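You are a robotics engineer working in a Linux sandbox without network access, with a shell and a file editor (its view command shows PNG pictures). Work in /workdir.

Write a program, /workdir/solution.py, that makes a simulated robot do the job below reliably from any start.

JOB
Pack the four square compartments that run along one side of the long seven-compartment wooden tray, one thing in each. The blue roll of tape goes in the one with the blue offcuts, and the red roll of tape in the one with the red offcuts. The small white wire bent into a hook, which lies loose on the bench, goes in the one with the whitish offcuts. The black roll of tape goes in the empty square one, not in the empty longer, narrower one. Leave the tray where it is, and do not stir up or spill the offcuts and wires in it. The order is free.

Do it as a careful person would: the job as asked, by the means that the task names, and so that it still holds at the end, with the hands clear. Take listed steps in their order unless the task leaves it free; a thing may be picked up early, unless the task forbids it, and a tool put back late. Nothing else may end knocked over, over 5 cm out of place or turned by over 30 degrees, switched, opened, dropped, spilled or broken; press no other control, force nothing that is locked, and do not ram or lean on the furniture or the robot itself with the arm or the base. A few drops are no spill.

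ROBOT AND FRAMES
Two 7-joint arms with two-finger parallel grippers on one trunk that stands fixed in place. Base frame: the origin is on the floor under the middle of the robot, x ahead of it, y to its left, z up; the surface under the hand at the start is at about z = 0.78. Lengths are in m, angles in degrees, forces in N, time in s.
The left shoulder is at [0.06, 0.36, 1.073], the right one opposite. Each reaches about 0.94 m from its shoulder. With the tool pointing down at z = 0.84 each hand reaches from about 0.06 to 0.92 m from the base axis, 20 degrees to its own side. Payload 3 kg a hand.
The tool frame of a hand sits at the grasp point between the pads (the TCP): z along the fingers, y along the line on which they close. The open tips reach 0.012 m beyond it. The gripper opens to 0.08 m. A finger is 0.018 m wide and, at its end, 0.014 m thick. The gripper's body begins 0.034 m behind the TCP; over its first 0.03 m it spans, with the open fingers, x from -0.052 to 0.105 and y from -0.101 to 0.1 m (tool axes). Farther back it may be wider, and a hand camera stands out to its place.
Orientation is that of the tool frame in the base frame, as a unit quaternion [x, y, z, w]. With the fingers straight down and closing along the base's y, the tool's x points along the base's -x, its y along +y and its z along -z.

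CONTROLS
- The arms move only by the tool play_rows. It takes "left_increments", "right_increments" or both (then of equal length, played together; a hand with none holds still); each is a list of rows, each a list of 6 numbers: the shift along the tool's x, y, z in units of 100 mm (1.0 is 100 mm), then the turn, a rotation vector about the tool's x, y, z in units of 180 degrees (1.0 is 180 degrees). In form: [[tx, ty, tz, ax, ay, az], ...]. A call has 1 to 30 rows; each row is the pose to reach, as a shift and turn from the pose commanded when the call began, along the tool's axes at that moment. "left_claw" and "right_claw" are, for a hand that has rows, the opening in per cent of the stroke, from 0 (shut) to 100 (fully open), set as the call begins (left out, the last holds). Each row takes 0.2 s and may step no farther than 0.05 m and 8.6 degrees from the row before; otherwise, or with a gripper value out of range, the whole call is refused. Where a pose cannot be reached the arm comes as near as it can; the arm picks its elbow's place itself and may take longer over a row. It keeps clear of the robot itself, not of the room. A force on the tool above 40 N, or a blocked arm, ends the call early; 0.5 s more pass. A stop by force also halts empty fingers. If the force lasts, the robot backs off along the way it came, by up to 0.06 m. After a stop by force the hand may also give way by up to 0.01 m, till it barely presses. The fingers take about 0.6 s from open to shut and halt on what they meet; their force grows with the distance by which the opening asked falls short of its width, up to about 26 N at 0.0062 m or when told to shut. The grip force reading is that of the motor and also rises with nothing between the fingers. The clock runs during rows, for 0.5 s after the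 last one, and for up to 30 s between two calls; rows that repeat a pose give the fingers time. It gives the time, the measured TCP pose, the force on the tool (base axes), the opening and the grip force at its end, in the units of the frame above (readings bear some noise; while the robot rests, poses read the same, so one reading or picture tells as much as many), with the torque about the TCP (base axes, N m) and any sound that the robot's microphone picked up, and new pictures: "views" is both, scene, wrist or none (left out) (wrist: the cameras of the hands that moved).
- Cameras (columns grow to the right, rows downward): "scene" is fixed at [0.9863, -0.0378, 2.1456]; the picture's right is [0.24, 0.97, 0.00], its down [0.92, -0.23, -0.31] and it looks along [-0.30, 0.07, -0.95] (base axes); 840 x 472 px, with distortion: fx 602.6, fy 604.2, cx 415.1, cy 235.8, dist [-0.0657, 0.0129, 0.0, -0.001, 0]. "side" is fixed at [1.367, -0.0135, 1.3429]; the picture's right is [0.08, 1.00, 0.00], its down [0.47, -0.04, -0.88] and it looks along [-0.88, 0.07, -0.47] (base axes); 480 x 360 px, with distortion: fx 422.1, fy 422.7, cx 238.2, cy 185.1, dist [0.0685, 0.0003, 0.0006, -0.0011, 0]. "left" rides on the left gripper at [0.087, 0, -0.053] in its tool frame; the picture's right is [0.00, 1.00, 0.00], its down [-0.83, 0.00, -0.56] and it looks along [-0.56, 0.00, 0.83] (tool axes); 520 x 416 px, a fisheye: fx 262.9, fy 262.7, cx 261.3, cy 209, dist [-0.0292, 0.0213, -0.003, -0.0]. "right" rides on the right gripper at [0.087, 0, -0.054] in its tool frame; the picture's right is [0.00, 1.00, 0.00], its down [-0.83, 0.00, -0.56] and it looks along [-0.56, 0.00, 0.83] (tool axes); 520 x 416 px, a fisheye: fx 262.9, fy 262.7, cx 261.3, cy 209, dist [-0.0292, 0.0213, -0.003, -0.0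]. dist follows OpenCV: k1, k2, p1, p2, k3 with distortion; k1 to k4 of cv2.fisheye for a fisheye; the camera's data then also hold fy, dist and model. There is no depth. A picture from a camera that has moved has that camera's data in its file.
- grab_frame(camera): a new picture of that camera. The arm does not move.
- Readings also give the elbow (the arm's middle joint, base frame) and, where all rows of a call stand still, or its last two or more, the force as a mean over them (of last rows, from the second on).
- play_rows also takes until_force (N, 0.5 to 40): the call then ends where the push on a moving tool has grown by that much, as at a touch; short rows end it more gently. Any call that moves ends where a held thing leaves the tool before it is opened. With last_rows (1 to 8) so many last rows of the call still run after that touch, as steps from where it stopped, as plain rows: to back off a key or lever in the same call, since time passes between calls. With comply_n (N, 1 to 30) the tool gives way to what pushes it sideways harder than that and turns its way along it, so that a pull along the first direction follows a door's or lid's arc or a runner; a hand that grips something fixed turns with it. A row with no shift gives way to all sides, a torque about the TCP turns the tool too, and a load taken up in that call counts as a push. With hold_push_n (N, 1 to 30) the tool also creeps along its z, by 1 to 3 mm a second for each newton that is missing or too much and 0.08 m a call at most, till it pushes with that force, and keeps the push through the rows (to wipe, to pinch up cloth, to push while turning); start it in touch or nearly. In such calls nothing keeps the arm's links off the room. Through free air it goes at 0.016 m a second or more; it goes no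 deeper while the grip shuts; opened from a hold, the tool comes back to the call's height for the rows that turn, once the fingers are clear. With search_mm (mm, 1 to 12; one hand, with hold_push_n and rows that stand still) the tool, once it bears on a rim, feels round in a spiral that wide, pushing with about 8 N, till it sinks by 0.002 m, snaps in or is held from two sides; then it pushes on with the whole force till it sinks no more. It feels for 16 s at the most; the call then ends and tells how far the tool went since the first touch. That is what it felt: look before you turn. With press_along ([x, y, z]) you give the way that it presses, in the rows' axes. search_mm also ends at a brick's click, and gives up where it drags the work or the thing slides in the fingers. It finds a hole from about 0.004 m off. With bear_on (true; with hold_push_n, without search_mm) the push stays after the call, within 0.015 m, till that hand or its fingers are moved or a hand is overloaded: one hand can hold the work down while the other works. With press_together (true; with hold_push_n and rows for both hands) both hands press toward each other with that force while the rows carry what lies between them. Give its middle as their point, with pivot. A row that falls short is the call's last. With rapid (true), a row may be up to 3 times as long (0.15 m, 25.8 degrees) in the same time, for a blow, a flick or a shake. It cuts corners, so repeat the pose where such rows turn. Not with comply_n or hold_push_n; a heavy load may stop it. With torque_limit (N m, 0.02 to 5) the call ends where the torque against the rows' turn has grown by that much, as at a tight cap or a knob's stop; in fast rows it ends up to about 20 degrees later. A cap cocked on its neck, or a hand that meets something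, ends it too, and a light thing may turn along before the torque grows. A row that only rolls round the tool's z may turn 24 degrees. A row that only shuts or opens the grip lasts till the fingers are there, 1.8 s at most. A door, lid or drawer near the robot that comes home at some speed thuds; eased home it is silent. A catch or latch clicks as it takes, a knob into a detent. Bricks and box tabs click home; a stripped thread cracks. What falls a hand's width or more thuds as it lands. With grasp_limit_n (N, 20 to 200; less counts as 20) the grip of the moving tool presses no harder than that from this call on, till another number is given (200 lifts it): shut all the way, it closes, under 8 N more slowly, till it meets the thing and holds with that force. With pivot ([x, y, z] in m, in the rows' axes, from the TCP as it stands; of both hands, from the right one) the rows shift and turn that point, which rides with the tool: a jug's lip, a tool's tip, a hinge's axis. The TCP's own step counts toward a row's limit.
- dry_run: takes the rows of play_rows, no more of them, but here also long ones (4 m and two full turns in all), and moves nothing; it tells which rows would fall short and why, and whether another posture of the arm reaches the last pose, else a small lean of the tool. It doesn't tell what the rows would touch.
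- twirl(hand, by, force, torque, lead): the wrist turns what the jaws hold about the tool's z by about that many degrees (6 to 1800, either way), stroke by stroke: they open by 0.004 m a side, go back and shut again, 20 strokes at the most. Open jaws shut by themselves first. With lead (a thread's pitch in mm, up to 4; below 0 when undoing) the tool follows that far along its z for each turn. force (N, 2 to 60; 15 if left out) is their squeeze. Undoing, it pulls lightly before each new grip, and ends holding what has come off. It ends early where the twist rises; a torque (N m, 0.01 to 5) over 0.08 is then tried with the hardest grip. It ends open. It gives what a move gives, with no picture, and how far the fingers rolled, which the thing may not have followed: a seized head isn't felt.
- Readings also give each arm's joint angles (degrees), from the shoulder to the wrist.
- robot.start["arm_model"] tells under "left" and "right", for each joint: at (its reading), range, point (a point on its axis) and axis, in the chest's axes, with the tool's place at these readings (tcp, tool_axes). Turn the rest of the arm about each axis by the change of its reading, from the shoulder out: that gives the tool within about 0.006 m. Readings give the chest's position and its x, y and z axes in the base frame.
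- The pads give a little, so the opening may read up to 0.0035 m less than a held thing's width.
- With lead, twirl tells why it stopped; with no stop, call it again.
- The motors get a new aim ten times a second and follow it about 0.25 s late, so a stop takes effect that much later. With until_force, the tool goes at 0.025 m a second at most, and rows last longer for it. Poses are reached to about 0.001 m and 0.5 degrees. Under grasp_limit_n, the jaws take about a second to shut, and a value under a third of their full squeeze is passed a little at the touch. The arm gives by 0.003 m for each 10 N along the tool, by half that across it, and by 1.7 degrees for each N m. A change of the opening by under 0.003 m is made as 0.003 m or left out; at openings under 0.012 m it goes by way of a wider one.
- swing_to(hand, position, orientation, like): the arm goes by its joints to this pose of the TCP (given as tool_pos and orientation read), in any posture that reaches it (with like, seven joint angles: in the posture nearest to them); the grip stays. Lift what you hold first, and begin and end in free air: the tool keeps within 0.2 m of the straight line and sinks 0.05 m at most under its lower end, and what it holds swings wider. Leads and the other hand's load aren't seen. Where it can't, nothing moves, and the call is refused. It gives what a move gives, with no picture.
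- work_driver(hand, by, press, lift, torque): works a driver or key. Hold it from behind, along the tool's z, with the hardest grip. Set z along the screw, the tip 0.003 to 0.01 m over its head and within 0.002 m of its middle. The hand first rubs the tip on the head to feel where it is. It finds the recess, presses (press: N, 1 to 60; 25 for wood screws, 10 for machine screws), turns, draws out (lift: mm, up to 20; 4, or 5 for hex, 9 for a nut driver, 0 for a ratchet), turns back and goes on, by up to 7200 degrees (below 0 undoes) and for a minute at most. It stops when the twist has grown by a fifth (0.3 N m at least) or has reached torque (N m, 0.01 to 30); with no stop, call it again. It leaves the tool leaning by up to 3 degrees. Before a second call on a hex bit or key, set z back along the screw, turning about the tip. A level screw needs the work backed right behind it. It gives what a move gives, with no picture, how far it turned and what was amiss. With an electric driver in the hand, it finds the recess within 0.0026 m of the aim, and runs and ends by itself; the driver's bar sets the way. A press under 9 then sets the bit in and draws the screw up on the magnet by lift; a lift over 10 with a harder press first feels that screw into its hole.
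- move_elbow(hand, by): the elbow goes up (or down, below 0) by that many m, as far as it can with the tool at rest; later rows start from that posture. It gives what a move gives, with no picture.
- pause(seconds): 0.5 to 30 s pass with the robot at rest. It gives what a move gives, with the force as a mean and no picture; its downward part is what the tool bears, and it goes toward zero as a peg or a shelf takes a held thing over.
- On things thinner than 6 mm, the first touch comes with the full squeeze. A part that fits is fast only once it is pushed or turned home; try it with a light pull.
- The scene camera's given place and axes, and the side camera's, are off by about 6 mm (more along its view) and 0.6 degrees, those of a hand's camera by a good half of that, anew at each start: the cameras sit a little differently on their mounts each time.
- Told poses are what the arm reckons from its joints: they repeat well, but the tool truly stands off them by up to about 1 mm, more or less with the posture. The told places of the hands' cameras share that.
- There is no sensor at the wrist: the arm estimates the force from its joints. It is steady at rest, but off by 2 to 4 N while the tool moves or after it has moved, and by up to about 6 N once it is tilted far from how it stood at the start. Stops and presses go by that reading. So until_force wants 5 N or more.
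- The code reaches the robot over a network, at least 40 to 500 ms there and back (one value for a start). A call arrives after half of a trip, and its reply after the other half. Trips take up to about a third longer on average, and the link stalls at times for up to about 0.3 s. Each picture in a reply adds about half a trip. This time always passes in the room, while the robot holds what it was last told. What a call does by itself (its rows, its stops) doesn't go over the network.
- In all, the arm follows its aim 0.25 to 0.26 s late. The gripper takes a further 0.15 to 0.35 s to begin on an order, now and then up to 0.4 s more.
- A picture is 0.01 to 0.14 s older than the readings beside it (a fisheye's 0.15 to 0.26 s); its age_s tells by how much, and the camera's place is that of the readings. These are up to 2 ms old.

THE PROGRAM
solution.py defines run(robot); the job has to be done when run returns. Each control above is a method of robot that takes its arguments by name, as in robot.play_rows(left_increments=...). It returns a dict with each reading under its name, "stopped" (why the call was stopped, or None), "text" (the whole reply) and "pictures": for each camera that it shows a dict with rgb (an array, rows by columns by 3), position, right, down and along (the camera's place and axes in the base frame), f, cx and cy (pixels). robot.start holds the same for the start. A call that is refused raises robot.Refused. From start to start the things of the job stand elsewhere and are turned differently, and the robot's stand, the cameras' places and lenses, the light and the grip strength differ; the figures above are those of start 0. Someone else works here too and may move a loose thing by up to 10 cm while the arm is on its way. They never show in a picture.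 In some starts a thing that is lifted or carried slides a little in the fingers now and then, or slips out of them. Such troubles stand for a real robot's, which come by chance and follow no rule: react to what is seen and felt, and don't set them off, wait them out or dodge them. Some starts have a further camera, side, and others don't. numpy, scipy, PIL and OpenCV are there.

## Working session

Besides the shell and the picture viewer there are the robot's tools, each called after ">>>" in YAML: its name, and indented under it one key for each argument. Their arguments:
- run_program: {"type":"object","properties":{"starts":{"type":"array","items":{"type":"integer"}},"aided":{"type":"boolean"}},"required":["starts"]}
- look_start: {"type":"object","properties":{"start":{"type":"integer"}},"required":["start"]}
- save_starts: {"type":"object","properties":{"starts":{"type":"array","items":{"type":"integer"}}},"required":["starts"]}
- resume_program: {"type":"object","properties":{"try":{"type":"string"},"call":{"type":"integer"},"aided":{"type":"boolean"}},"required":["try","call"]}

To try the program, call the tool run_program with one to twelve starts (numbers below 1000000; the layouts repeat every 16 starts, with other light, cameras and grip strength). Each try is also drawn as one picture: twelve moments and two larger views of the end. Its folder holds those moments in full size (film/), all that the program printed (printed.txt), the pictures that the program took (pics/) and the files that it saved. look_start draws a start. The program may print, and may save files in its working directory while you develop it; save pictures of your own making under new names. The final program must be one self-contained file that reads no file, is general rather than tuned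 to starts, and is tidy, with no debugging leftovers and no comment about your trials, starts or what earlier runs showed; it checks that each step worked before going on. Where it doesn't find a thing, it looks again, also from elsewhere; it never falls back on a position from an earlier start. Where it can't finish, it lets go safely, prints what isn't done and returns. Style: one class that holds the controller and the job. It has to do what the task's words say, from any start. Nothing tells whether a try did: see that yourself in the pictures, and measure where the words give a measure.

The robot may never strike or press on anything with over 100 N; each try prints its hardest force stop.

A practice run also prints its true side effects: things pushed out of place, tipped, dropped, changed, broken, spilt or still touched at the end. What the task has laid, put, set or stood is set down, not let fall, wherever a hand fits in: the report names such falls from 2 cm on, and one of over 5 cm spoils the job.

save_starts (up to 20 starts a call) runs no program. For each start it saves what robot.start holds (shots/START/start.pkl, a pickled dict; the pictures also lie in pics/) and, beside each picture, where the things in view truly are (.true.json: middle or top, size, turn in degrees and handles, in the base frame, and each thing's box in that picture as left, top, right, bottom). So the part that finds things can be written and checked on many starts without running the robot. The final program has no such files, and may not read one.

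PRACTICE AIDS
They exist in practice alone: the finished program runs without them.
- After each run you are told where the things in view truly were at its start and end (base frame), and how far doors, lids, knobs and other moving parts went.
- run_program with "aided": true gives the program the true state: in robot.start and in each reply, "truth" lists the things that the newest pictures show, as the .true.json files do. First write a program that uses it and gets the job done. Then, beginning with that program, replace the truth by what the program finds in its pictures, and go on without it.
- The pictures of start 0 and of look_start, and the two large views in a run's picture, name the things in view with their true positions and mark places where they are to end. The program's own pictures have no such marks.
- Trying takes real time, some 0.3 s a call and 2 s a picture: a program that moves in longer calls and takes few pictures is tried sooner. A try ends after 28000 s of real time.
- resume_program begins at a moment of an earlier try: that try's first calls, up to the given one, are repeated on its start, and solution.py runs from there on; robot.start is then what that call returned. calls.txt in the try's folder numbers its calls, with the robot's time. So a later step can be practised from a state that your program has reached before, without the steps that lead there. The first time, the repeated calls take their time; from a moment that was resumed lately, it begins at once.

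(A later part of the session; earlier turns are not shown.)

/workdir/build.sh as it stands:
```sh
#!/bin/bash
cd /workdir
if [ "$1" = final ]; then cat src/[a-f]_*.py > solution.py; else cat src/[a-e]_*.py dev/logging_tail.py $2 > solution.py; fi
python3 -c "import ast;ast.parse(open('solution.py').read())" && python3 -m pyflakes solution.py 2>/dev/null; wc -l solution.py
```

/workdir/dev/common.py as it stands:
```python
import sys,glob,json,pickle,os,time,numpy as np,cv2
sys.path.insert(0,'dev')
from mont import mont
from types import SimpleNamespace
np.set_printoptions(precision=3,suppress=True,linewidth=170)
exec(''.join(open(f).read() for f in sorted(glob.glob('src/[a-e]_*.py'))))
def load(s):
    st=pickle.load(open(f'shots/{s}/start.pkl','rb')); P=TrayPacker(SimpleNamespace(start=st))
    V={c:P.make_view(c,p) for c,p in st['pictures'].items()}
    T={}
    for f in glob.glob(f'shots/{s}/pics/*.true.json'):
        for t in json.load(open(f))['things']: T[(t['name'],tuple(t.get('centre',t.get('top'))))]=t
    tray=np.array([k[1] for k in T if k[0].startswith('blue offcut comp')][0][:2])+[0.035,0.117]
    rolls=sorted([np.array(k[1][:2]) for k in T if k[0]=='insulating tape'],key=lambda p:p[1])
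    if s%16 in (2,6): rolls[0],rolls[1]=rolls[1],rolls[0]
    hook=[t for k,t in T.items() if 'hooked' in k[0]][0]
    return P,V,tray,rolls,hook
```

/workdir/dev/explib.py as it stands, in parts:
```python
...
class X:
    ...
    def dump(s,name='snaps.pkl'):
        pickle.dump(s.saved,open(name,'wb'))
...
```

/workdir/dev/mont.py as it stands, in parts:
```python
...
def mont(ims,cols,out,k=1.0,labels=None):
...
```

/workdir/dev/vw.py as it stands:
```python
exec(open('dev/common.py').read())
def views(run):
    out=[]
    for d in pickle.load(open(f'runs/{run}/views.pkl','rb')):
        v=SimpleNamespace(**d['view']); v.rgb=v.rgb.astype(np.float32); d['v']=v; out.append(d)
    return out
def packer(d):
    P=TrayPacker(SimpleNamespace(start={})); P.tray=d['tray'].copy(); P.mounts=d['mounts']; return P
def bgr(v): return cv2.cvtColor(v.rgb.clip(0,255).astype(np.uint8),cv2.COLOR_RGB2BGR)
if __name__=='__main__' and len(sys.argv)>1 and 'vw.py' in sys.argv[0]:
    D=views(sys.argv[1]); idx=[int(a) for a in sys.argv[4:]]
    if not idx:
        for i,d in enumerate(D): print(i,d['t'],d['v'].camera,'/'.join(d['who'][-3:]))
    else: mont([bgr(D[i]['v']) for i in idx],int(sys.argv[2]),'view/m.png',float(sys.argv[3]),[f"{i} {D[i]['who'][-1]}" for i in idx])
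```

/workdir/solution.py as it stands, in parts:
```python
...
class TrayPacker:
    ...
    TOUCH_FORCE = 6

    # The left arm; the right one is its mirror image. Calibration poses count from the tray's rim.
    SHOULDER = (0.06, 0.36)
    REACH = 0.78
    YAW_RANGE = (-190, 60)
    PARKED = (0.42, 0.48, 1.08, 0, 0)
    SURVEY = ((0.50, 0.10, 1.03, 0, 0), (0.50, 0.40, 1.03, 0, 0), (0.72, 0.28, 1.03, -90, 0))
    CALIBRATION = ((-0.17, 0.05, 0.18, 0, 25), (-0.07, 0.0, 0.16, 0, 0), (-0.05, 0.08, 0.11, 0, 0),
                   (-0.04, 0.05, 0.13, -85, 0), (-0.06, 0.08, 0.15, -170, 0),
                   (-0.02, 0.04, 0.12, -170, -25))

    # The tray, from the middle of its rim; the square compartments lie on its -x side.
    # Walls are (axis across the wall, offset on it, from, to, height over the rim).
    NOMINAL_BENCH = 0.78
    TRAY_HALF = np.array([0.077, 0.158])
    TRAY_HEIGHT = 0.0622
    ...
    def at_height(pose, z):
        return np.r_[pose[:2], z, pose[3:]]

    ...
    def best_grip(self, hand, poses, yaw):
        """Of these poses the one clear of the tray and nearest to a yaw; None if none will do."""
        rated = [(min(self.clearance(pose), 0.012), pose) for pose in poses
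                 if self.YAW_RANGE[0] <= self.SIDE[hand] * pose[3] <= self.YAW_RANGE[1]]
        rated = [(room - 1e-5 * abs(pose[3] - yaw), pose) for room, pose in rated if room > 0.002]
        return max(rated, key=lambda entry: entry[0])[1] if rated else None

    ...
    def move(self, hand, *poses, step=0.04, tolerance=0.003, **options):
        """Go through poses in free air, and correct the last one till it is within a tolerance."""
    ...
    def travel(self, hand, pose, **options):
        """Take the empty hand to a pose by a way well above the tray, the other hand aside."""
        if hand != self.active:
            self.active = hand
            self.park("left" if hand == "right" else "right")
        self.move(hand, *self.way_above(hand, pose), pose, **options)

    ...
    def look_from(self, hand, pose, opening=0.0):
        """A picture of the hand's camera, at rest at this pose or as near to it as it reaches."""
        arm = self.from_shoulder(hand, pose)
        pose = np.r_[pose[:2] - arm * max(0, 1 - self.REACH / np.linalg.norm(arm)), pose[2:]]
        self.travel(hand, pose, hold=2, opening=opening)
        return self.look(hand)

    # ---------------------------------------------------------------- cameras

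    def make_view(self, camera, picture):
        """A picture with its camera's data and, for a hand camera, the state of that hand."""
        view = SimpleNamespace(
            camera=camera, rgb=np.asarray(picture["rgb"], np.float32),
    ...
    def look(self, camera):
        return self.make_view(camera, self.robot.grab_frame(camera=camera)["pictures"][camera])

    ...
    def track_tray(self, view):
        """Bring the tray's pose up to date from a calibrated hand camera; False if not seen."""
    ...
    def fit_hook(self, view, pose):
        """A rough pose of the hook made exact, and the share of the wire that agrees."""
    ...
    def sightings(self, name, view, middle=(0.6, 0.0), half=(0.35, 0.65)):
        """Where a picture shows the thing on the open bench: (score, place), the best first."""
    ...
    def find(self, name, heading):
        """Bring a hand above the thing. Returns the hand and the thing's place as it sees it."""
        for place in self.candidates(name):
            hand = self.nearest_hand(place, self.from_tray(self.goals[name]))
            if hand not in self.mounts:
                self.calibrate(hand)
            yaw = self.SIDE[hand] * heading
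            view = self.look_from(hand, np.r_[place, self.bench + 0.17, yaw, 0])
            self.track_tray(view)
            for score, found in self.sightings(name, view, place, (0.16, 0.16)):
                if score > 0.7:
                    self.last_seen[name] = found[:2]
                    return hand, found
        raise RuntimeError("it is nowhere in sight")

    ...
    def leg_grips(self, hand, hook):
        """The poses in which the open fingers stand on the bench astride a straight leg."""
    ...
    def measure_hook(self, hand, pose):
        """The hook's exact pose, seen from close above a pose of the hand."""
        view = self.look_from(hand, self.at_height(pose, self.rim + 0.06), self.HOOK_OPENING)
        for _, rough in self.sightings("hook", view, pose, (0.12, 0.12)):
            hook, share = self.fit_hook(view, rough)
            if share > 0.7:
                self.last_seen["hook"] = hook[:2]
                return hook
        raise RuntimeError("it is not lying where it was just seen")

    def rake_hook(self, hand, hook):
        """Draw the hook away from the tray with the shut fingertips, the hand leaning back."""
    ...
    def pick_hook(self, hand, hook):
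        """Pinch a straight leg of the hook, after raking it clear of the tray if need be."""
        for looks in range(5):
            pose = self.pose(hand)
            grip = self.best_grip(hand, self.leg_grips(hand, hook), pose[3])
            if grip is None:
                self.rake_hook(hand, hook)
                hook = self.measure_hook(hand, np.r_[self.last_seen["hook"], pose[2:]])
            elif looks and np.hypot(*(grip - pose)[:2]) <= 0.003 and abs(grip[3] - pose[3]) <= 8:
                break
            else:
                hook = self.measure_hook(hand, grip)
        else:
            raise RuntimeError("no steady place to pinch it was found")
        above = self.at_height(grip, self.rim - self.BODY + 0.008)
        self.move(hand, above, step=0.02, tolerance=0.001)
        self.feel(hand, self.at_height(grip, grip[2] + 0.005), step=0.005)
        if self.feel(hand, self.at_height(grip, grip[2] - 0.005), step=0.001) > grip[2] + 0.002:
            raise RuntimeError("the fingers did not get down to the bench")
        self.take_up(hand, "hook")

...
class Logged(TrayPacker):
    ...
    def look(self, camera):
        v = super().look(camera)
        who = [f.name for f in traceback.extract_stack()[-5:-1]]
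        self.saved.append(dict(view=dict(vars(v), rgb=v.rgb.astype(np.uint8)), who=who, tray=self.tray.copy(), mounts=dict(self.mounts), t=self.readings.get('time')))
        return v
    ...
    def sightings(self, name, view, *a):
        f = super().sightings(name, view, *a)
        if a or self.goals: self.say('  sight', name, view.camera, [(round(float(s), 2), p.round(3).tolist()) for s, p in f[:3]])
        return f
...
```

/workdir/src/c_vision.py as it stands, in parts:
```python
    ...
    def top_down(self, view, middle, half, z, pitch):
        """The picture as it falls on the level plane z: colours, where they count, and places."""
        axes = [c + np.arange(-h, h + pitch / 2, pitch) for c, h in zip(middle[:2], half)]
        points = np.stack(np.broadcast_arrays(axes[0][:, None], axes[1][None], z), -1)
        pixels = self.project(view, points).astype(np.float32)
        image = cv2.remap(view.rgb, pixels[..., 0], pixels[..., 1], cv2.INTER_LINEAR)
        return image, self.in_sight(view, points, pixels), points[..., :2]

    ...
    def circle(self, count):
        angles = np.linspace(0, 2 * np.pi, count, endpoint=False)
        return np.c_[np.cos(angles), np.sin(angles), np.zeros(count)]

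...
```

View /workdir/view/m.png

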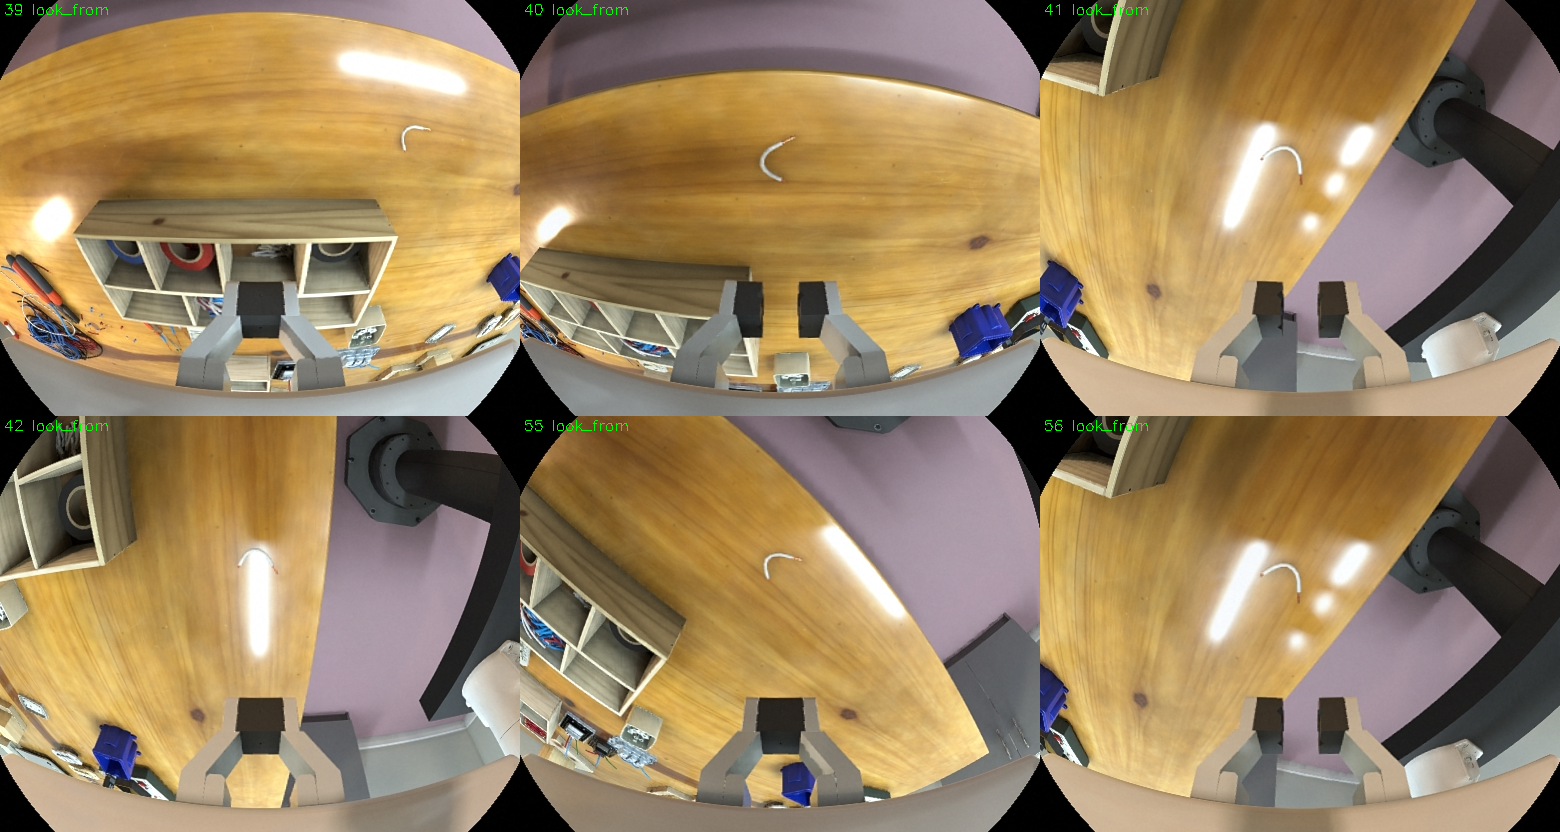

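```bash
cd /workdir && python3 - <<'EOF'
import glob
def sub(old,new,count=1):
    hits=[f for f in glob.glob('src/*.py') if old in open(f).read()]
    assert len(hits)==1,(old,hits)
    s=open(hits[0]).read(); assert s.count(old)==count,(old,s.count(old))
    open(hits[0],'w').write(s.replace(old,new))
sub("""    CALIBRATION = (""","""    ASIDE = ((0.0, 0.0), (-0.035, 0.035), (-0.035, -0.035))
    CALIBRATION = (""")
sub("""        self.travel(hand, pose, hold=2, opening=opening)
        return self.look(hand)
""","""        self.travel(hand, pose, hold=2, opening=opening)
        return self.look(hand)

    def look_around(self, hand, pose, opening=0.0):
        \"\"\"Pictures from a pose and then from beside it, since a lamp's glare can hide a thing.\"\"\"
        for aside in self.ASIDE:
            yield self.look_from(hand, pose + np.r_[aside, 0, 0, 0], opening)
""")
sub("""            yaw = self.SIDE[hand] * heading
            view = self.look_from(hand, np.r_[place, self.bench + 0.17, yaw, 0])
            self.track_tray(view)
            for score, found in self.sightings(name, view, place, (0.16, 0.16)):
                if score > 0.7:
                    self.last_seen[name] = found[:2]
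                    return hand, found
""","""            above = np.r_[place, self.bench + 0.17, self.SIDE[hand] * heading, 0]
            for view in self.look_around(hand, above):
                self.track_tray(view)
                for score, found in self.sightings(name, view, place, (0.16, 0.16)):
                    if score > 0.7:
                        self.last_seen[name] = found[:2]
                        return hand, found
""")
sub("""        view = self.look_from(hand, self.at_height(pose, self.rim + 0.06), self.HOOK_OPENING)
        for _, rough in self.sightings("hook", view, pose, (0.12, 0.12)):
            hook, share = self.fit_hook(view, rough)
            if share > 0.7:
                self.last_seen["hook"] = hook[:2]
                return hook
""","""        above = self.at_height(pose, self.rim + 0.06)
        for view in self.look_around(hand, above, self.HOOK_OPENING):
            for _, rough in self.sightings("hook", view, pose, (0.12, 0.12)):
                hook, share = self.fit_hook(view, rough)
                if share > 0.7:
                    self.last_seen["hook"] = hook[:2]
                    return hook
""")
sub("""        for looks in range(5):
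            pose = self.pose(hand)
            grip = self.best_grip(hand, self.leg_grips(hand, hook), pose[3])
            if grip is None:
                self.rake_hook(hand, hook)
                hook = self.measure_hook(hand, np.r_[self.last_seen["hook"], pose[2:]])
            elif looks and np.hypot(*(grip - pose)[:2]) <= 0.003 and abs(grip[3] - pose[3]) <= 8:
                break
            else:
                hook = self.measure_hook(hand, grip)
""","""        aim = self.pose(hand)
        for looks in range(5):
            grip = self.best_grip(hand, self.leg_grips(hand, hook), aim[3])
            if grip is None:
                self.rake_hook(hand, hook)
                aim[:2] = self.last_seen["hook"]
            elif looks and np.hypot(*(grip - aim)[:2]) <= 0.003 and abs(grip[3] - aim[3]) <= 8:
                break
            else:
                aim = grip
            hook = self.measure_hook(hand, aim)
""")
sub("        self.move(hand, above, step=0.02, tolerance=0.001)","        self.travel(hand, above, step=0.02, tolerance=0.001)")
EOF
./build.sh final; awk 'length>100 {print FILENAME":"FNR": "length": "$0}' src/*.py; grep -n -A26 "def pick_hook" solution.py; sed -n 40,50p solution.py
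cat > dev/x_fault3.py <<'EOF'

class Faulty(Logged):
    """The first picture of each close look at the hook shows nothing."""
    def look_around(self, hand, pose, opening=0.0):
        self.n += 1
        for i, v in enumerate(super().look_around(hand, pose, opening)):
            if i < 1 + self.n % 2:
                v.rgb = v.rgb * 0 + 200
            yield v
def run(robot):
    p = Faulty(robot); p.saved = []; p.log = open('log.txt', 'w'); p.n = 0
    try:
        p.run()
    finally:
        pickle.dump(p.saved, open('views.pkl', 'wb'))
EOF
./build.sh dev dev/x_fault3.py
```

```text
908 solution.py
750:    def pick_hook(self, hand, hook):
751-        """Pinch a straight leg of the hook, after raking it clear of the tray if need be."""
752-        aim = self.pose(hand)
753-        for looks in range(5):
754-            grip = self.best_grip(hand, self.leg_grips(hand, hook), aim[3])
755-            if grip is None:
756-                self.rake_hook(hand, hook)
757-                aim[:2] = self.last_seen["hook"]
758-            elif looks and np.hypot(*(grip - aim)[:2]) <= 0.003 and abs(grip[3] - aim[3]) <= 8:
759-                break
760-            else:
761-                aim = grip
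762-            hook = self.measure_hook(hand, aim)
763-        else:
764-            raise RuntimeError("no steady place to pinch it was found")
765-        above = self.at_height(grip, self.rim - self.BODY + 0.008)
766-        self.travel(hand, above, step=0.02, tolerance=0.001)
767-        self.feel(hand, self.at_height(grip, grip[2] + 0.005), step=0.005)
768-        if self.feel(hand, self.at_height(grip, grip[2] - 0.005), step=0.001) > grip[2] + 0.002:
769-            raise RuntimeError("the fingers did not get down to the bench")
770-        self.take_up(hand, "hook")
771-
772-    # ---------------------------------------------------------------- carrying and setting down
773-
774-    def carry(self, hand, *poses, step=0.025, **options):
775-        """Move with the load and check that it is still there."""
776-        self.move(hand, *poses, step=step, **options)
    # The left arm; the right one is its mirror image. Calibration poses count from the tray's rim.
    SHOULDER = (0.06, 0.36)
    REACH = 0.78
    YAW_RANGE = (-190, 60)
    PARKED = (0.42, 0.48, 1.08, 0, 0)
    SURVEY = ((0.50, 0.10, 1.03, 0, 0), (0.50, 0.40, 1.03, 0, 0), (0.72, 0.28, 1.03, -90, 0))
    ASIDE = ((0.0, 0.0), (-0.035, 0.035), (-0.035, -0.035))
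    CALIBRATION = ((-0.17, 0.05, 0.18, 0, 25), (-0.07, 0.0, 0.16, 0, 0), (-0.05, 0.08, 0.11, 0, 0),
                   (-0.04, 0.05, 0.13, -85, 0), (-0.06, 0.08, 0.15, -170, 0),
                   (-0.02, 0.04, 0.12, -170, -25))

961 solution.py
```

>>> run_program:
  starts: [3,10,13]

```text
start 3: the program ran to its end; ended at 246 s after 146 calls; force stops 0; side effects: none; picture: runs/016_start3/film.png
truly, at the start (base frame, m): insulating tape middle [0.746, 0.243, 0.789], turned -141.0 degrees; empty square compartment top [0.745, 0.065, 0.784], turned 0.0 degrees; hooked white wire middle [0.65, 0.036, 0.782], turned -179.0 degrees; white offcut compartment top [0.745, -0.014, 0.784], turned 0.0 degrees; insulating tape middle [0.575, -0.137, 0.789], turned 160.0 degrees; red offcut compartment top [0.745, -0.091, 0.784], turned 0.0 degrees; insulating tape middle [0.639, -0.272, 0.789], turned 138.0 degrees; blue offcut compartment top [0.745, -0.167, 0.784], turned 0.0 degrees; blue insulation offcut middle [0.723, -0.168, 0.788], turned 144.0 degrees; blue insulation offcut middle [0.726, -0.173, 0.786], turned 36.0 degrees; blue insulation offcut middle [0.734, -0.179, 0.786], turned 0.0 degrees; blue insulation offcut middle [0.737, -0.173, 0.787], turned 19.0 degrees; blue insulation offcut middle [0.73, -0.162, 0.786], turned -6.0 degrees; blue insulation offcut middle [0.748, -0.195, 0.786], turned 17.0 degrees; blue insulation offcut middle [0.755, -0.199, 0.786], turned 15.0 degrees; blue insulation offcut middle [0.743, -0.163, 0.79], turned 89.0 degrees
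truly, at the end (base frame, m): insulating tape middle [0.744, 0.066, 0.793], turned -144.0 degrees; empty square compartment top [0.745, 0.065, 0.784], turned 0.0 degrees; hooked white wire middle [0.745, -0.024, 0.79], turned 88.0 degrees; white offcut compartment top [0.745, -0.014, 0.784], turned 0.0 degrees; insulating tape middle [0.744, -0.089, 0.805], turned 154.0 degrees; red offcut compartment top [0.745, -0.091, 0.784], turned 0.0 degrees; insulating tape middle [0.742, -0.166, 0.801], turned 133.0 degrees; blue offcut compartment top [0.745, -0.167, 0.784], turned 0.0 degrees
All four are packed.

start 10: the program ran to its end; ended at 274 s after 159 calls; force stops 0; side effects: none; picture: runs/016_start10/film.png
truly, at the start (base frame, m): insulating tape middle [0.62, 0.405, 0.789], turned -112.0 degrees; empty square compartment top [0.695, 0.065, 0.784], turned 0.0 degrees; hooked white wire middle [0.536, 0.288, 0.782], turned 159.0 degrees; white offcut compartment top [0.695, -0.015, 0.784], turned 0.0 degrees; insulating tape middle [0.572, -0.037, 0.789], turned 116.0 degrees; red offcut compartment top [0.695, -0.091, 0.784], turned 0.0 degrees; insulating tape middle [0.723, -0.278, 0.789], turned 55.0 degrees; blue offcut compartment top [0.695, -0.167, 0.784], turned 0.0 degrees; blue insulation offcut middle [0.673, -0.168, 0.788], turned 144.0 degrees; blue insulation offcut middle [0.676, -0.173, 0.786], turned 36.0 degrees; blue insulation offcut middle [0.68, -0.163, 0.786], turned -6.0 degrees; blue insulation offcut middle [0.693, -0.163, 0.79], turned 89.0 degrees; red insulation offcut middle [0.681, -0.109, 0.788], turned 122.0 degrees; blue insulation offcut middle [0.698, -0.164, 0.79], turned 95.0 degrees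; short blue wire middle [0.706, -0.162, 0.793], turned 74.0 degrees; blue insulation offcut middle [0.698, -0.195, 0.786], turned 17.0 degrees
truly, at the end (base frame, m): insulating tape middle [0.694, 0.065, 0.793], turned -115.0 degrees; empty square compartment top [0.695, 0.065, 0.784], turned 0.0 degrees; hooked white wire middle [0.696, -0.024, 0.789], turned 91.0 degrees; white offcut compartment top [0.695, -0.015, 0.784], turned 0.0 degrees; insulating tape middle [0.695, -0.089, 0.805], turned 98.0 degrees; red offcut compartment top [0.695, -0.091, 0.784], turned 0.0 degrees; insulating tape middle [0.691, -0.166, 0.801], turned -27.0 degrees; blue offcut compartment top [0.695, -0.167, 0.784], turned 0.0 degrees
truly, parts that move: tester power switch turns from -7 (shut) to 7 (open) degrees: -7 at the start, -7 to -7 on the way, -7 at the end
red roll: it is not lying where it was just seen
red roll: the fingertips did not enter its bore
All four are packed.

start 13: the program ran to its end; ended at 231 s after 134 calls; force stops 0; side effects: none; picture: runs/016_start13/film.png
truly, at the start (base frame, m): insulating tape middle [0.634, 0.454, 0.789], turned -177.0 degrees; empty square compartment top [0.645, 0.115, 0.784], turned 0.0 degrees; hooked white wire middle [0.498, 0.178, 0.782], turned -18.0 degrees; white offcut compartment top [0.645, 0.036, 0.784], turned 0.0 degrees; insulating tape middle [0.539, 0.104, 0.789], turned 91.0 degrees; red offcut compartment top [0.645, -0.041, 0.784], turned 0.0 degrees; insulating tape middle [0.606, -0.464, 0.789], turned -135.0 degrees; blue offcut compartment top [0.645, -0.117, 0.784], turned 0.0 degrees; short blue wire middle [0.656, -0.112, 0.793], turned 74.0 degrees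; red insulation offcut middle [0.643, -0.04, 0.792], turned 35.0 degrees; short white wire middle [0.725, -0.016, 0.833], turned 28.0 degrees; red insulation offcut middle [0.661, -0.032, 0.797], turned 100.0 degrees; short white wire middle [0.711, -0.012, 0.824], turned 71.0 degrees; short white wire middle [0.647, -0.024, 0.795], turned 34.0 degrees; short white wire middle [0.726, -0.002, 0.835], turned 55.0 degrees; short blue wire middle [0.711, -0.003, 0.828], turned 66.0 degrees
truly, at the end (base frame, m): insulating tape middle [0.646, 0.116, 0.793], turned 171.0 degrees; empty square compartment top [0.645, 0.115, 0.784], turned 0.0 degrees; hooked white wire middle [0.662, 0.036, 0.79], turned 21.0 degrees; white offcut compartment top [0.645, 0.036, 0.784], turned 0.0 degrees; insulating tape middle [0.645, -0.039, 0.805], turned 87.0 degrees; red offcut compartment top [0.645, -0.041, 0.784], turned 0.0 degrees; insulating tape middle [0.641, -0.116, 0.801], turned -135.0 degrees; blue offcut compartment top [0.645, -0.117, 0.784], turned 0.0 degrees; tall blue housing middle [0.765, 0.535, 0.812], turned -104.0 degrees
truly, parts that move: pliers handle turns from 0 (shut) to 30 (open) degrees: 0 at the start, 0 to 0 on the way, 0 at the end; tester power switch turns from -7 (shut) to 7 (open) degrees: -7 at the start, -7 to -7 on the way, -7 at the end; grey switch third rocker turns from -7 (shut) to 7 (open) degrees: -7 at the start, -7 to -7 on the way, -7 at the end
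All four are packed.
```

```bash
cd /workdir && grep -A45 "pack red" runs/016_start10/log.txt | cut -c1-170 | head -48; python3 dev/vw.py 016_start10 | sed -n 12,36p
```

```text
[  77.8] === pack red 0
[  80.4]   fit fit_tray 13 [ 0.7296 -0.05    0.8415  0.0399] [0.]
[  80.4]   fit fit_tray 13 [  0.6352   0.1166   0.8415 -84.    ] [0.]
[  80.4]   sight red right []
[  82.8]   fit fit_tray 14 [ 0.7296 -0.0504  0.8416 -0.1238] [1.]
[  82.8]   sight red right [(0.98, [0.572, -0.038, 0.798])]
[  84.4]   fit fit_roll 15 [ 0.5712 -0.0371  0.7989 -0.0402  0.1154] [1.]
[  85.9]   fit fit_roll 16 [ 0.5712 -0.0371  0.7989 -0.0402  0.1198] [1. 0.]
[  85.9] !!! FAILED red roll
[  85.9] === pack red 0
[  88.1]   fit fit_tray 17 [ 0.7296 -0.0504  0.8415 -0.1238] [0.]
[  88.1]   fit fit_tray 17 [  0.6352   0.1166   0.8415 -84.    ] [0.]
[  88.1]   sight red right []
[  90.5]   fit fit_tray 18 [ 0.7296 -0.0504  0.8415 -0.1238] [0.]
[  90.5]   fit fit_tray 18 [ 0.6741 -0.2215  0.8415 93.    ] [0.]
[  90.5]   sight red right []
[  92.9]   fit fit_tray 19 [ 0.7297 -0.0502  0.8413  0.0426] [1.]
[  92.9]   sight red right [(0.98, [0.58, -0.133, 0.798])]
[  94.7]   fit fit_roll 20 [ 0.5796 -0.1328  0.7986 -0.0451  0.3196] [1.]
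[  96.3]   fit fit_roll 21 [ 0.5791 -0.1328  0.7999 -0.1581  1.374 ] [1. 1.]
[ 100.5] pick_roll/feel r [ 0.5783 -0.1329  0.811   0.0005 -0.2292] gap 0.0 F [0.2, -0.7, 1.0] stopped in row 4 (right hand): the force on the tool changed by as much as 
[ 100.5] !!! FAILED red roll
[ 100.5] === pack red -90
[ 104.8]   fit fit_tray 22 [ 0.7297 -0.0502  0.8415  0.0426] [0.]
[ 104.8]   fit fit_tray 22 [  0.7432  -0.0224   0.8415 264.    ] [0.]
[ 104.8]   sight red right []
[ 107.1]   fit fit_tray 23 [ 0.7297 -0.0502  0.8411 -0.0416] [1.]
[ 107.1]   sight red right [(0.97, [0.58, -0.133, 0.798])]
[ 110.4]   fit fit_roll 24 [ 0.5802 -0.1331  0.7988 -0.1311  0.0915] [1.]
[ 112.0]   fit fit_roll 25 [ 0.5804 -0.1331  0.7985 -0.0242 -0.0859] [1. 1.]
[ 117.0] pick_roll/feel r [ 0.5801 -0.1336  0.8009 15.0614 -0.1888] gap 0.0 F [-0.2, -0.9, 1.1] 
[ 122.8] take_up/grip r [ 0.5801 -0.1336  0.8009 15.0614 -0.1888] gap 0.0025 F [-0.1, -1.0, 1.1] 
[ 124.2] carry/move r [ 0.5804 -0.1339  0.8305 15.0604 -0.3409] gap 0.0025 F [-1.2, -1.2, -0.1] 
[ 125.4] carry/move r [ 0.5976 -0.0905  0.8305 -0.4587 -0.3442] gap 0.0025 F [-0.3, -1.7, 0.2] 
[ 126.4] carry/move r [ 0.5975 -0.0906  0.8787 -0.4586 -0.2296] gap 0.0025 F [-0.4, -1.1, 0.3] 
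[ 128.2] carry/move r [ 0.6946 -0.0899  0.8781  0.2292  0.3438] gap 0.0025 F [0.1, -0.2, 0.5] 
[ 128.2]   fit fit_tray 26 [ 0.7298 -0.0502  0.8416  0.0137] [0.91]
[ 131.0] set_down/feel r [ 0.694  -0.0906  0.8288 -0.3433 -0.1132] gap 0.0025 F [-0.4, -0.2, -0.1] 
[ 134.2] set_down/feel r [ 0.6955 -0.0898  0.8208  0.2292  0.0007] gap 0.0025 F [0.1, -0.7, 0.6] stopped in row 13 (right hand): the force on the tool changed by as much 
[ 135.8] set_down/grip r [ 0.6945 -0.0901  0.821   0.2292  0.0007] gap 0.0 F [0.5, -1.1, 0.3] 
[ 137.0] set_down/move r [ 0.6949 -0.0911  0.8424 -0.3434  0.1136] gap 0.0 F [0.6, -0.8, -0.1] 
[ 138.2] set_down/grip r [ 0.6949 -0.0911  0.8423 -0.3438 -0.001 ] gap 0.0129 F [0.6, -0.9, -0.1] 
[ 140.2]   fit fit_tray 27 [ 0.7295 -0.0502  0.8416  0.0164] [1.]
[ 140.2] === pack black 0
[ 163.3]   fit calibrate 33 [ 0.7297 -0.0513  0.8434  0.1229 -0.0004 -0.0032  0.0021  0.      0.003   0.0006] [0.97 1.   0.96 0.91 1.   0.99]
[ 170.8]   fit fit_tray 34 [ 0.7297 -0.0513  0.8434  0.1229] [0.]
[ 170.8]   fit fit_tray 34 [ 0.5327  0.367   0.8434 50.0841] [0.01]
[ 170.8]   sight black left []
11 65.0 right pack/pack/bring
12 77.8 right is_packed/inspect/look_from
13 80.4 right look_around/look_around/look_from
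14 82.8 right look_around/look_around/look_from
15 84.4 right pack/pack/pick_roll
16 85.9 right pack/pack/pick_roll
17 88.1 right look_around/look_around/look_from
18 90.5 right look_around/look_around/look_from
19 92.9 right look_around/look_around/look_from
20 94.7 right pack/pack/pick_roll
21 96.3 right pack/pack/pick_roll
22 104.8 right look_around/look_around/look_from
23 107.1 right look_around/look_around/look_from
24 110.4 right pack/pack/pick_roll
25 112.0 right pack/pack/pick_roll
26 128.2 right pack/pack/bring
27 140.2 right is_packed/inspect/look_from
28 148.6 left find/calibrate/look_from
29 150.9 left find/calibrate/look_from
30 153.1 left find/calibrate/look_from
31 157.0 left find/calibrate/look_from
32 161.0 left find/calibrate/look_from
33 163.3 left find/calibrate/look_from
34 170.8 left look_around/look_around/look_from
35 173.4 left look_around/look_around/look_from
```

```bash
cd /workdir && awk '{print}' runs/016_start10/calls.txt | sed -n 48,72p | cut -c1-220; cat > dev/t_r.py <<'EOF'
exec(open('dev/vw.py').read())
D=views('016_start10')
tiles=[]
for i in (20,21,24,25):
    P=packer(D[i]); v=D[i]['v']
    im=P.top_down(v,(0.5804,-0.1331),(0.04,0.04),0.7985,0.0002)[0]
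    im=cv2.cvtColor(im.clip(0,255).astype(np.uint8),cv2.COLOR_RGB2BGR)
    for r in (0.0171,0.0203): cv2.circle(im,(200,200),round(r/0.0002),(0,255,0),1)
    tiles.append(im); print(i,v.tool[0],v.position)
mont(tiles,4,'view/m.png',1.0,['20','21','24','25'])
EOF
python3 dev/t_r.py
```

```text
48 86.0 s grab_frame
49 88.1 s play_rows
50 88.2 s grab_frame
51 90.5 s play_rows
52 90.6 s grab_frame
53 92.9 s play_rows
54 93.0 s grab_frame
55 94.7 s play_rows
56 94.8 s grab_frame
57 96.3 s play_rows
58 96.4 s grab_frame
59 97.5 s play_rows
60 98.3 s play_rows
61 99.1 s play_rows
62 100.5 s play_rows
63 104.8 s play_rows
64 104.8 s grab_frame
65 107.1 s play_rows
66 107.2 s grab_frame
67 110.4 s play_rows
68 110.5 s grab_frame
69 112.0 s play_rows
70 112.0 s grab_frame
71 113.1 s play_rows
72 114.0 s play_rows
20 [ 0.58  -0.133  0.898] [ 0.494 -0.132  0.952]
21 [ 0.58  -0.132  0.845] [ 0.494 -0.131  0.899]
24 [ 0.58  -0.133  0.899] [ 0.497 -0.154  0.953]
25 [ 0.58  -0.133  0.844] [ 0.497 -0.154  0.898]
```

View /workdir/view/m.png

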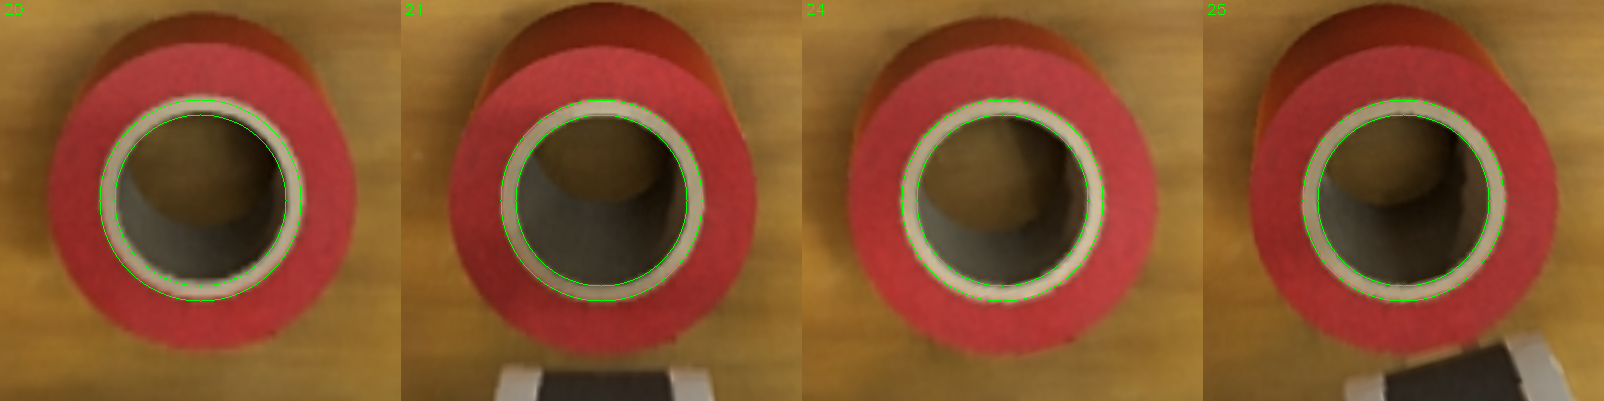

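```bash
cd /workdir && sed -n 73,80p runs/016_start10/calls.txt; python3 - <<'EOF'
import glob,re
import numpy as np
for f in sorted(glob.glob('runs/01[2456]_*/log.txt')):
    L=open(f).read().split('\n'); out=[]
    for i,l in enumerate(L):
        if 'take_up/grip' in l:
            t=float(l[1:7]); t0=float(L[i-1][1:7]); g=re.search(r'gap (\S+)',l).group(1)
            out.append(f'{t-t0:.1f}s/{g}')
    print(f[5:-8],out)
EOF
```

```text
73 114.8 s play_rows
74 117.0 s play_rows
75 122.8 s play_rows
76 124.2 s play_rows
77 125.4 s play_rows
78 126.4 s play_rows
79 128.2 s play_rows
80 128.3 s grab_frame
012_start81 ['5.9s/0.0038', '6.0s/0.0028', '6.0s/0.0028', '1.6s/0.0031']
012_start82 ['5.9s/0.0035', '5.9s/0.0035', '5.9s/0.0035', '1.4s/0.0032']
012_start84 ['6.1s/0.0027', '6.1s/0.0027', '6.2s/0.0027', '1.5s/0.0032']
012_start87 ['5.8s/0.0032', '5.8s/0.0036', '5.8s/0.0036', '1.3s/0.0032']
012_start88 ['5.9s/0.0033', '5.9s/0.0033', '5.9s/0.0037', '1.5s/0.0024']
012_start89 ['5.8s/0.0034', '5.9s/0.0029', '5.8s/0.0036', '1.3s/0.0031']
012_start90 ['5.9s/0.0031', '5.9s/0.0037', '5.9s/0.0032', '1.3s/0.0023']
012_start91 ['6.2s/0.0032', '6.2s/0.0034', '6.2s/0.0031', '1.6s/0.0027']
012_start93 ['5.8s/0.0028', '5.7s/0.0037', '5.7s/0.0032', '1.4s/0.0032']
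012_start96 ['5.8s/0.0034', '5.8s/0.0034', '5.8s/0.0036', '1.2s/0.0031']
014_start1 ['5.9s/0.0036', '5.9s/0.003', '5.9s/0.0033', '5.9s/0.003', '5.9s/0.003', '1.2s/0.0033']
014_start12 ['5.8s/0.0031', '5.9s/0.0031', '5.8s/0.0041', '5.8s/0.0031', '6.0s/0.0037', '1.5s/0.0027']
014_start2 ['5.8s/0.0031', '5.8s/0.0029', '5.8s/0.0031', '5.8s/0.0031', '5.8s/0.0034', '1.4s/0.0026', '1.5s/0.0031']
014_start7 ['6.2s/0.0034', '6.1s/0.0039', '3.2s/0.0039', '1.7s/0.0042', '6.1s/0.0036', '1.6s/0.0029']
015_start1 ['2.7s/0.004', '5.8s/0.003', '1.5s/0.003']
015_start10 ['5.8s/0.0028', '5.8s/0.0034', '5.8s/0.0031', '5.8s/0.0031', '1.2s/0.0022', '1.6s/0.0028']
015_start15 ['5.7s/0.0029', '5.7s/0.0032', '5.8s/0.0032', '1.3s/0.0034']
015_start2 ['5.8s/0.0031', '5.8s/0.0031', '5.8s/0.0029', '5.8s/0.0029', '1.2s/0.0021', '1.4s/0.0031']
015_start7 ['6.1s/0.0034', '1.7s/0.0044', '1.9s/0.0044', '6.2s/0.0034', '1.4s/0.0029', '1.5s/0.0021']
016_start10 ['5.8s/0.0028', '5.8s/0.0025', '5.8s/0.0028', '1.4s/0.0031']
016_start13 ['5.8s/0.0027', '5.8s/0.0039', '5.8s/0.0039', '1.2s/0.0023']
016_start3 ['5.7s/0.0033', '5.8s/0.0033', '5.8s/0.0036', '1.2s/0.0027']
```

```bash
cd /workdir && ./build.sh final && cp solution.py dev/sol_017_final.py && md5sum solution.py
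```

```text
908 solution.py
ac36105c8f8b890c2c8c21c72ce60b08  solution.py
```

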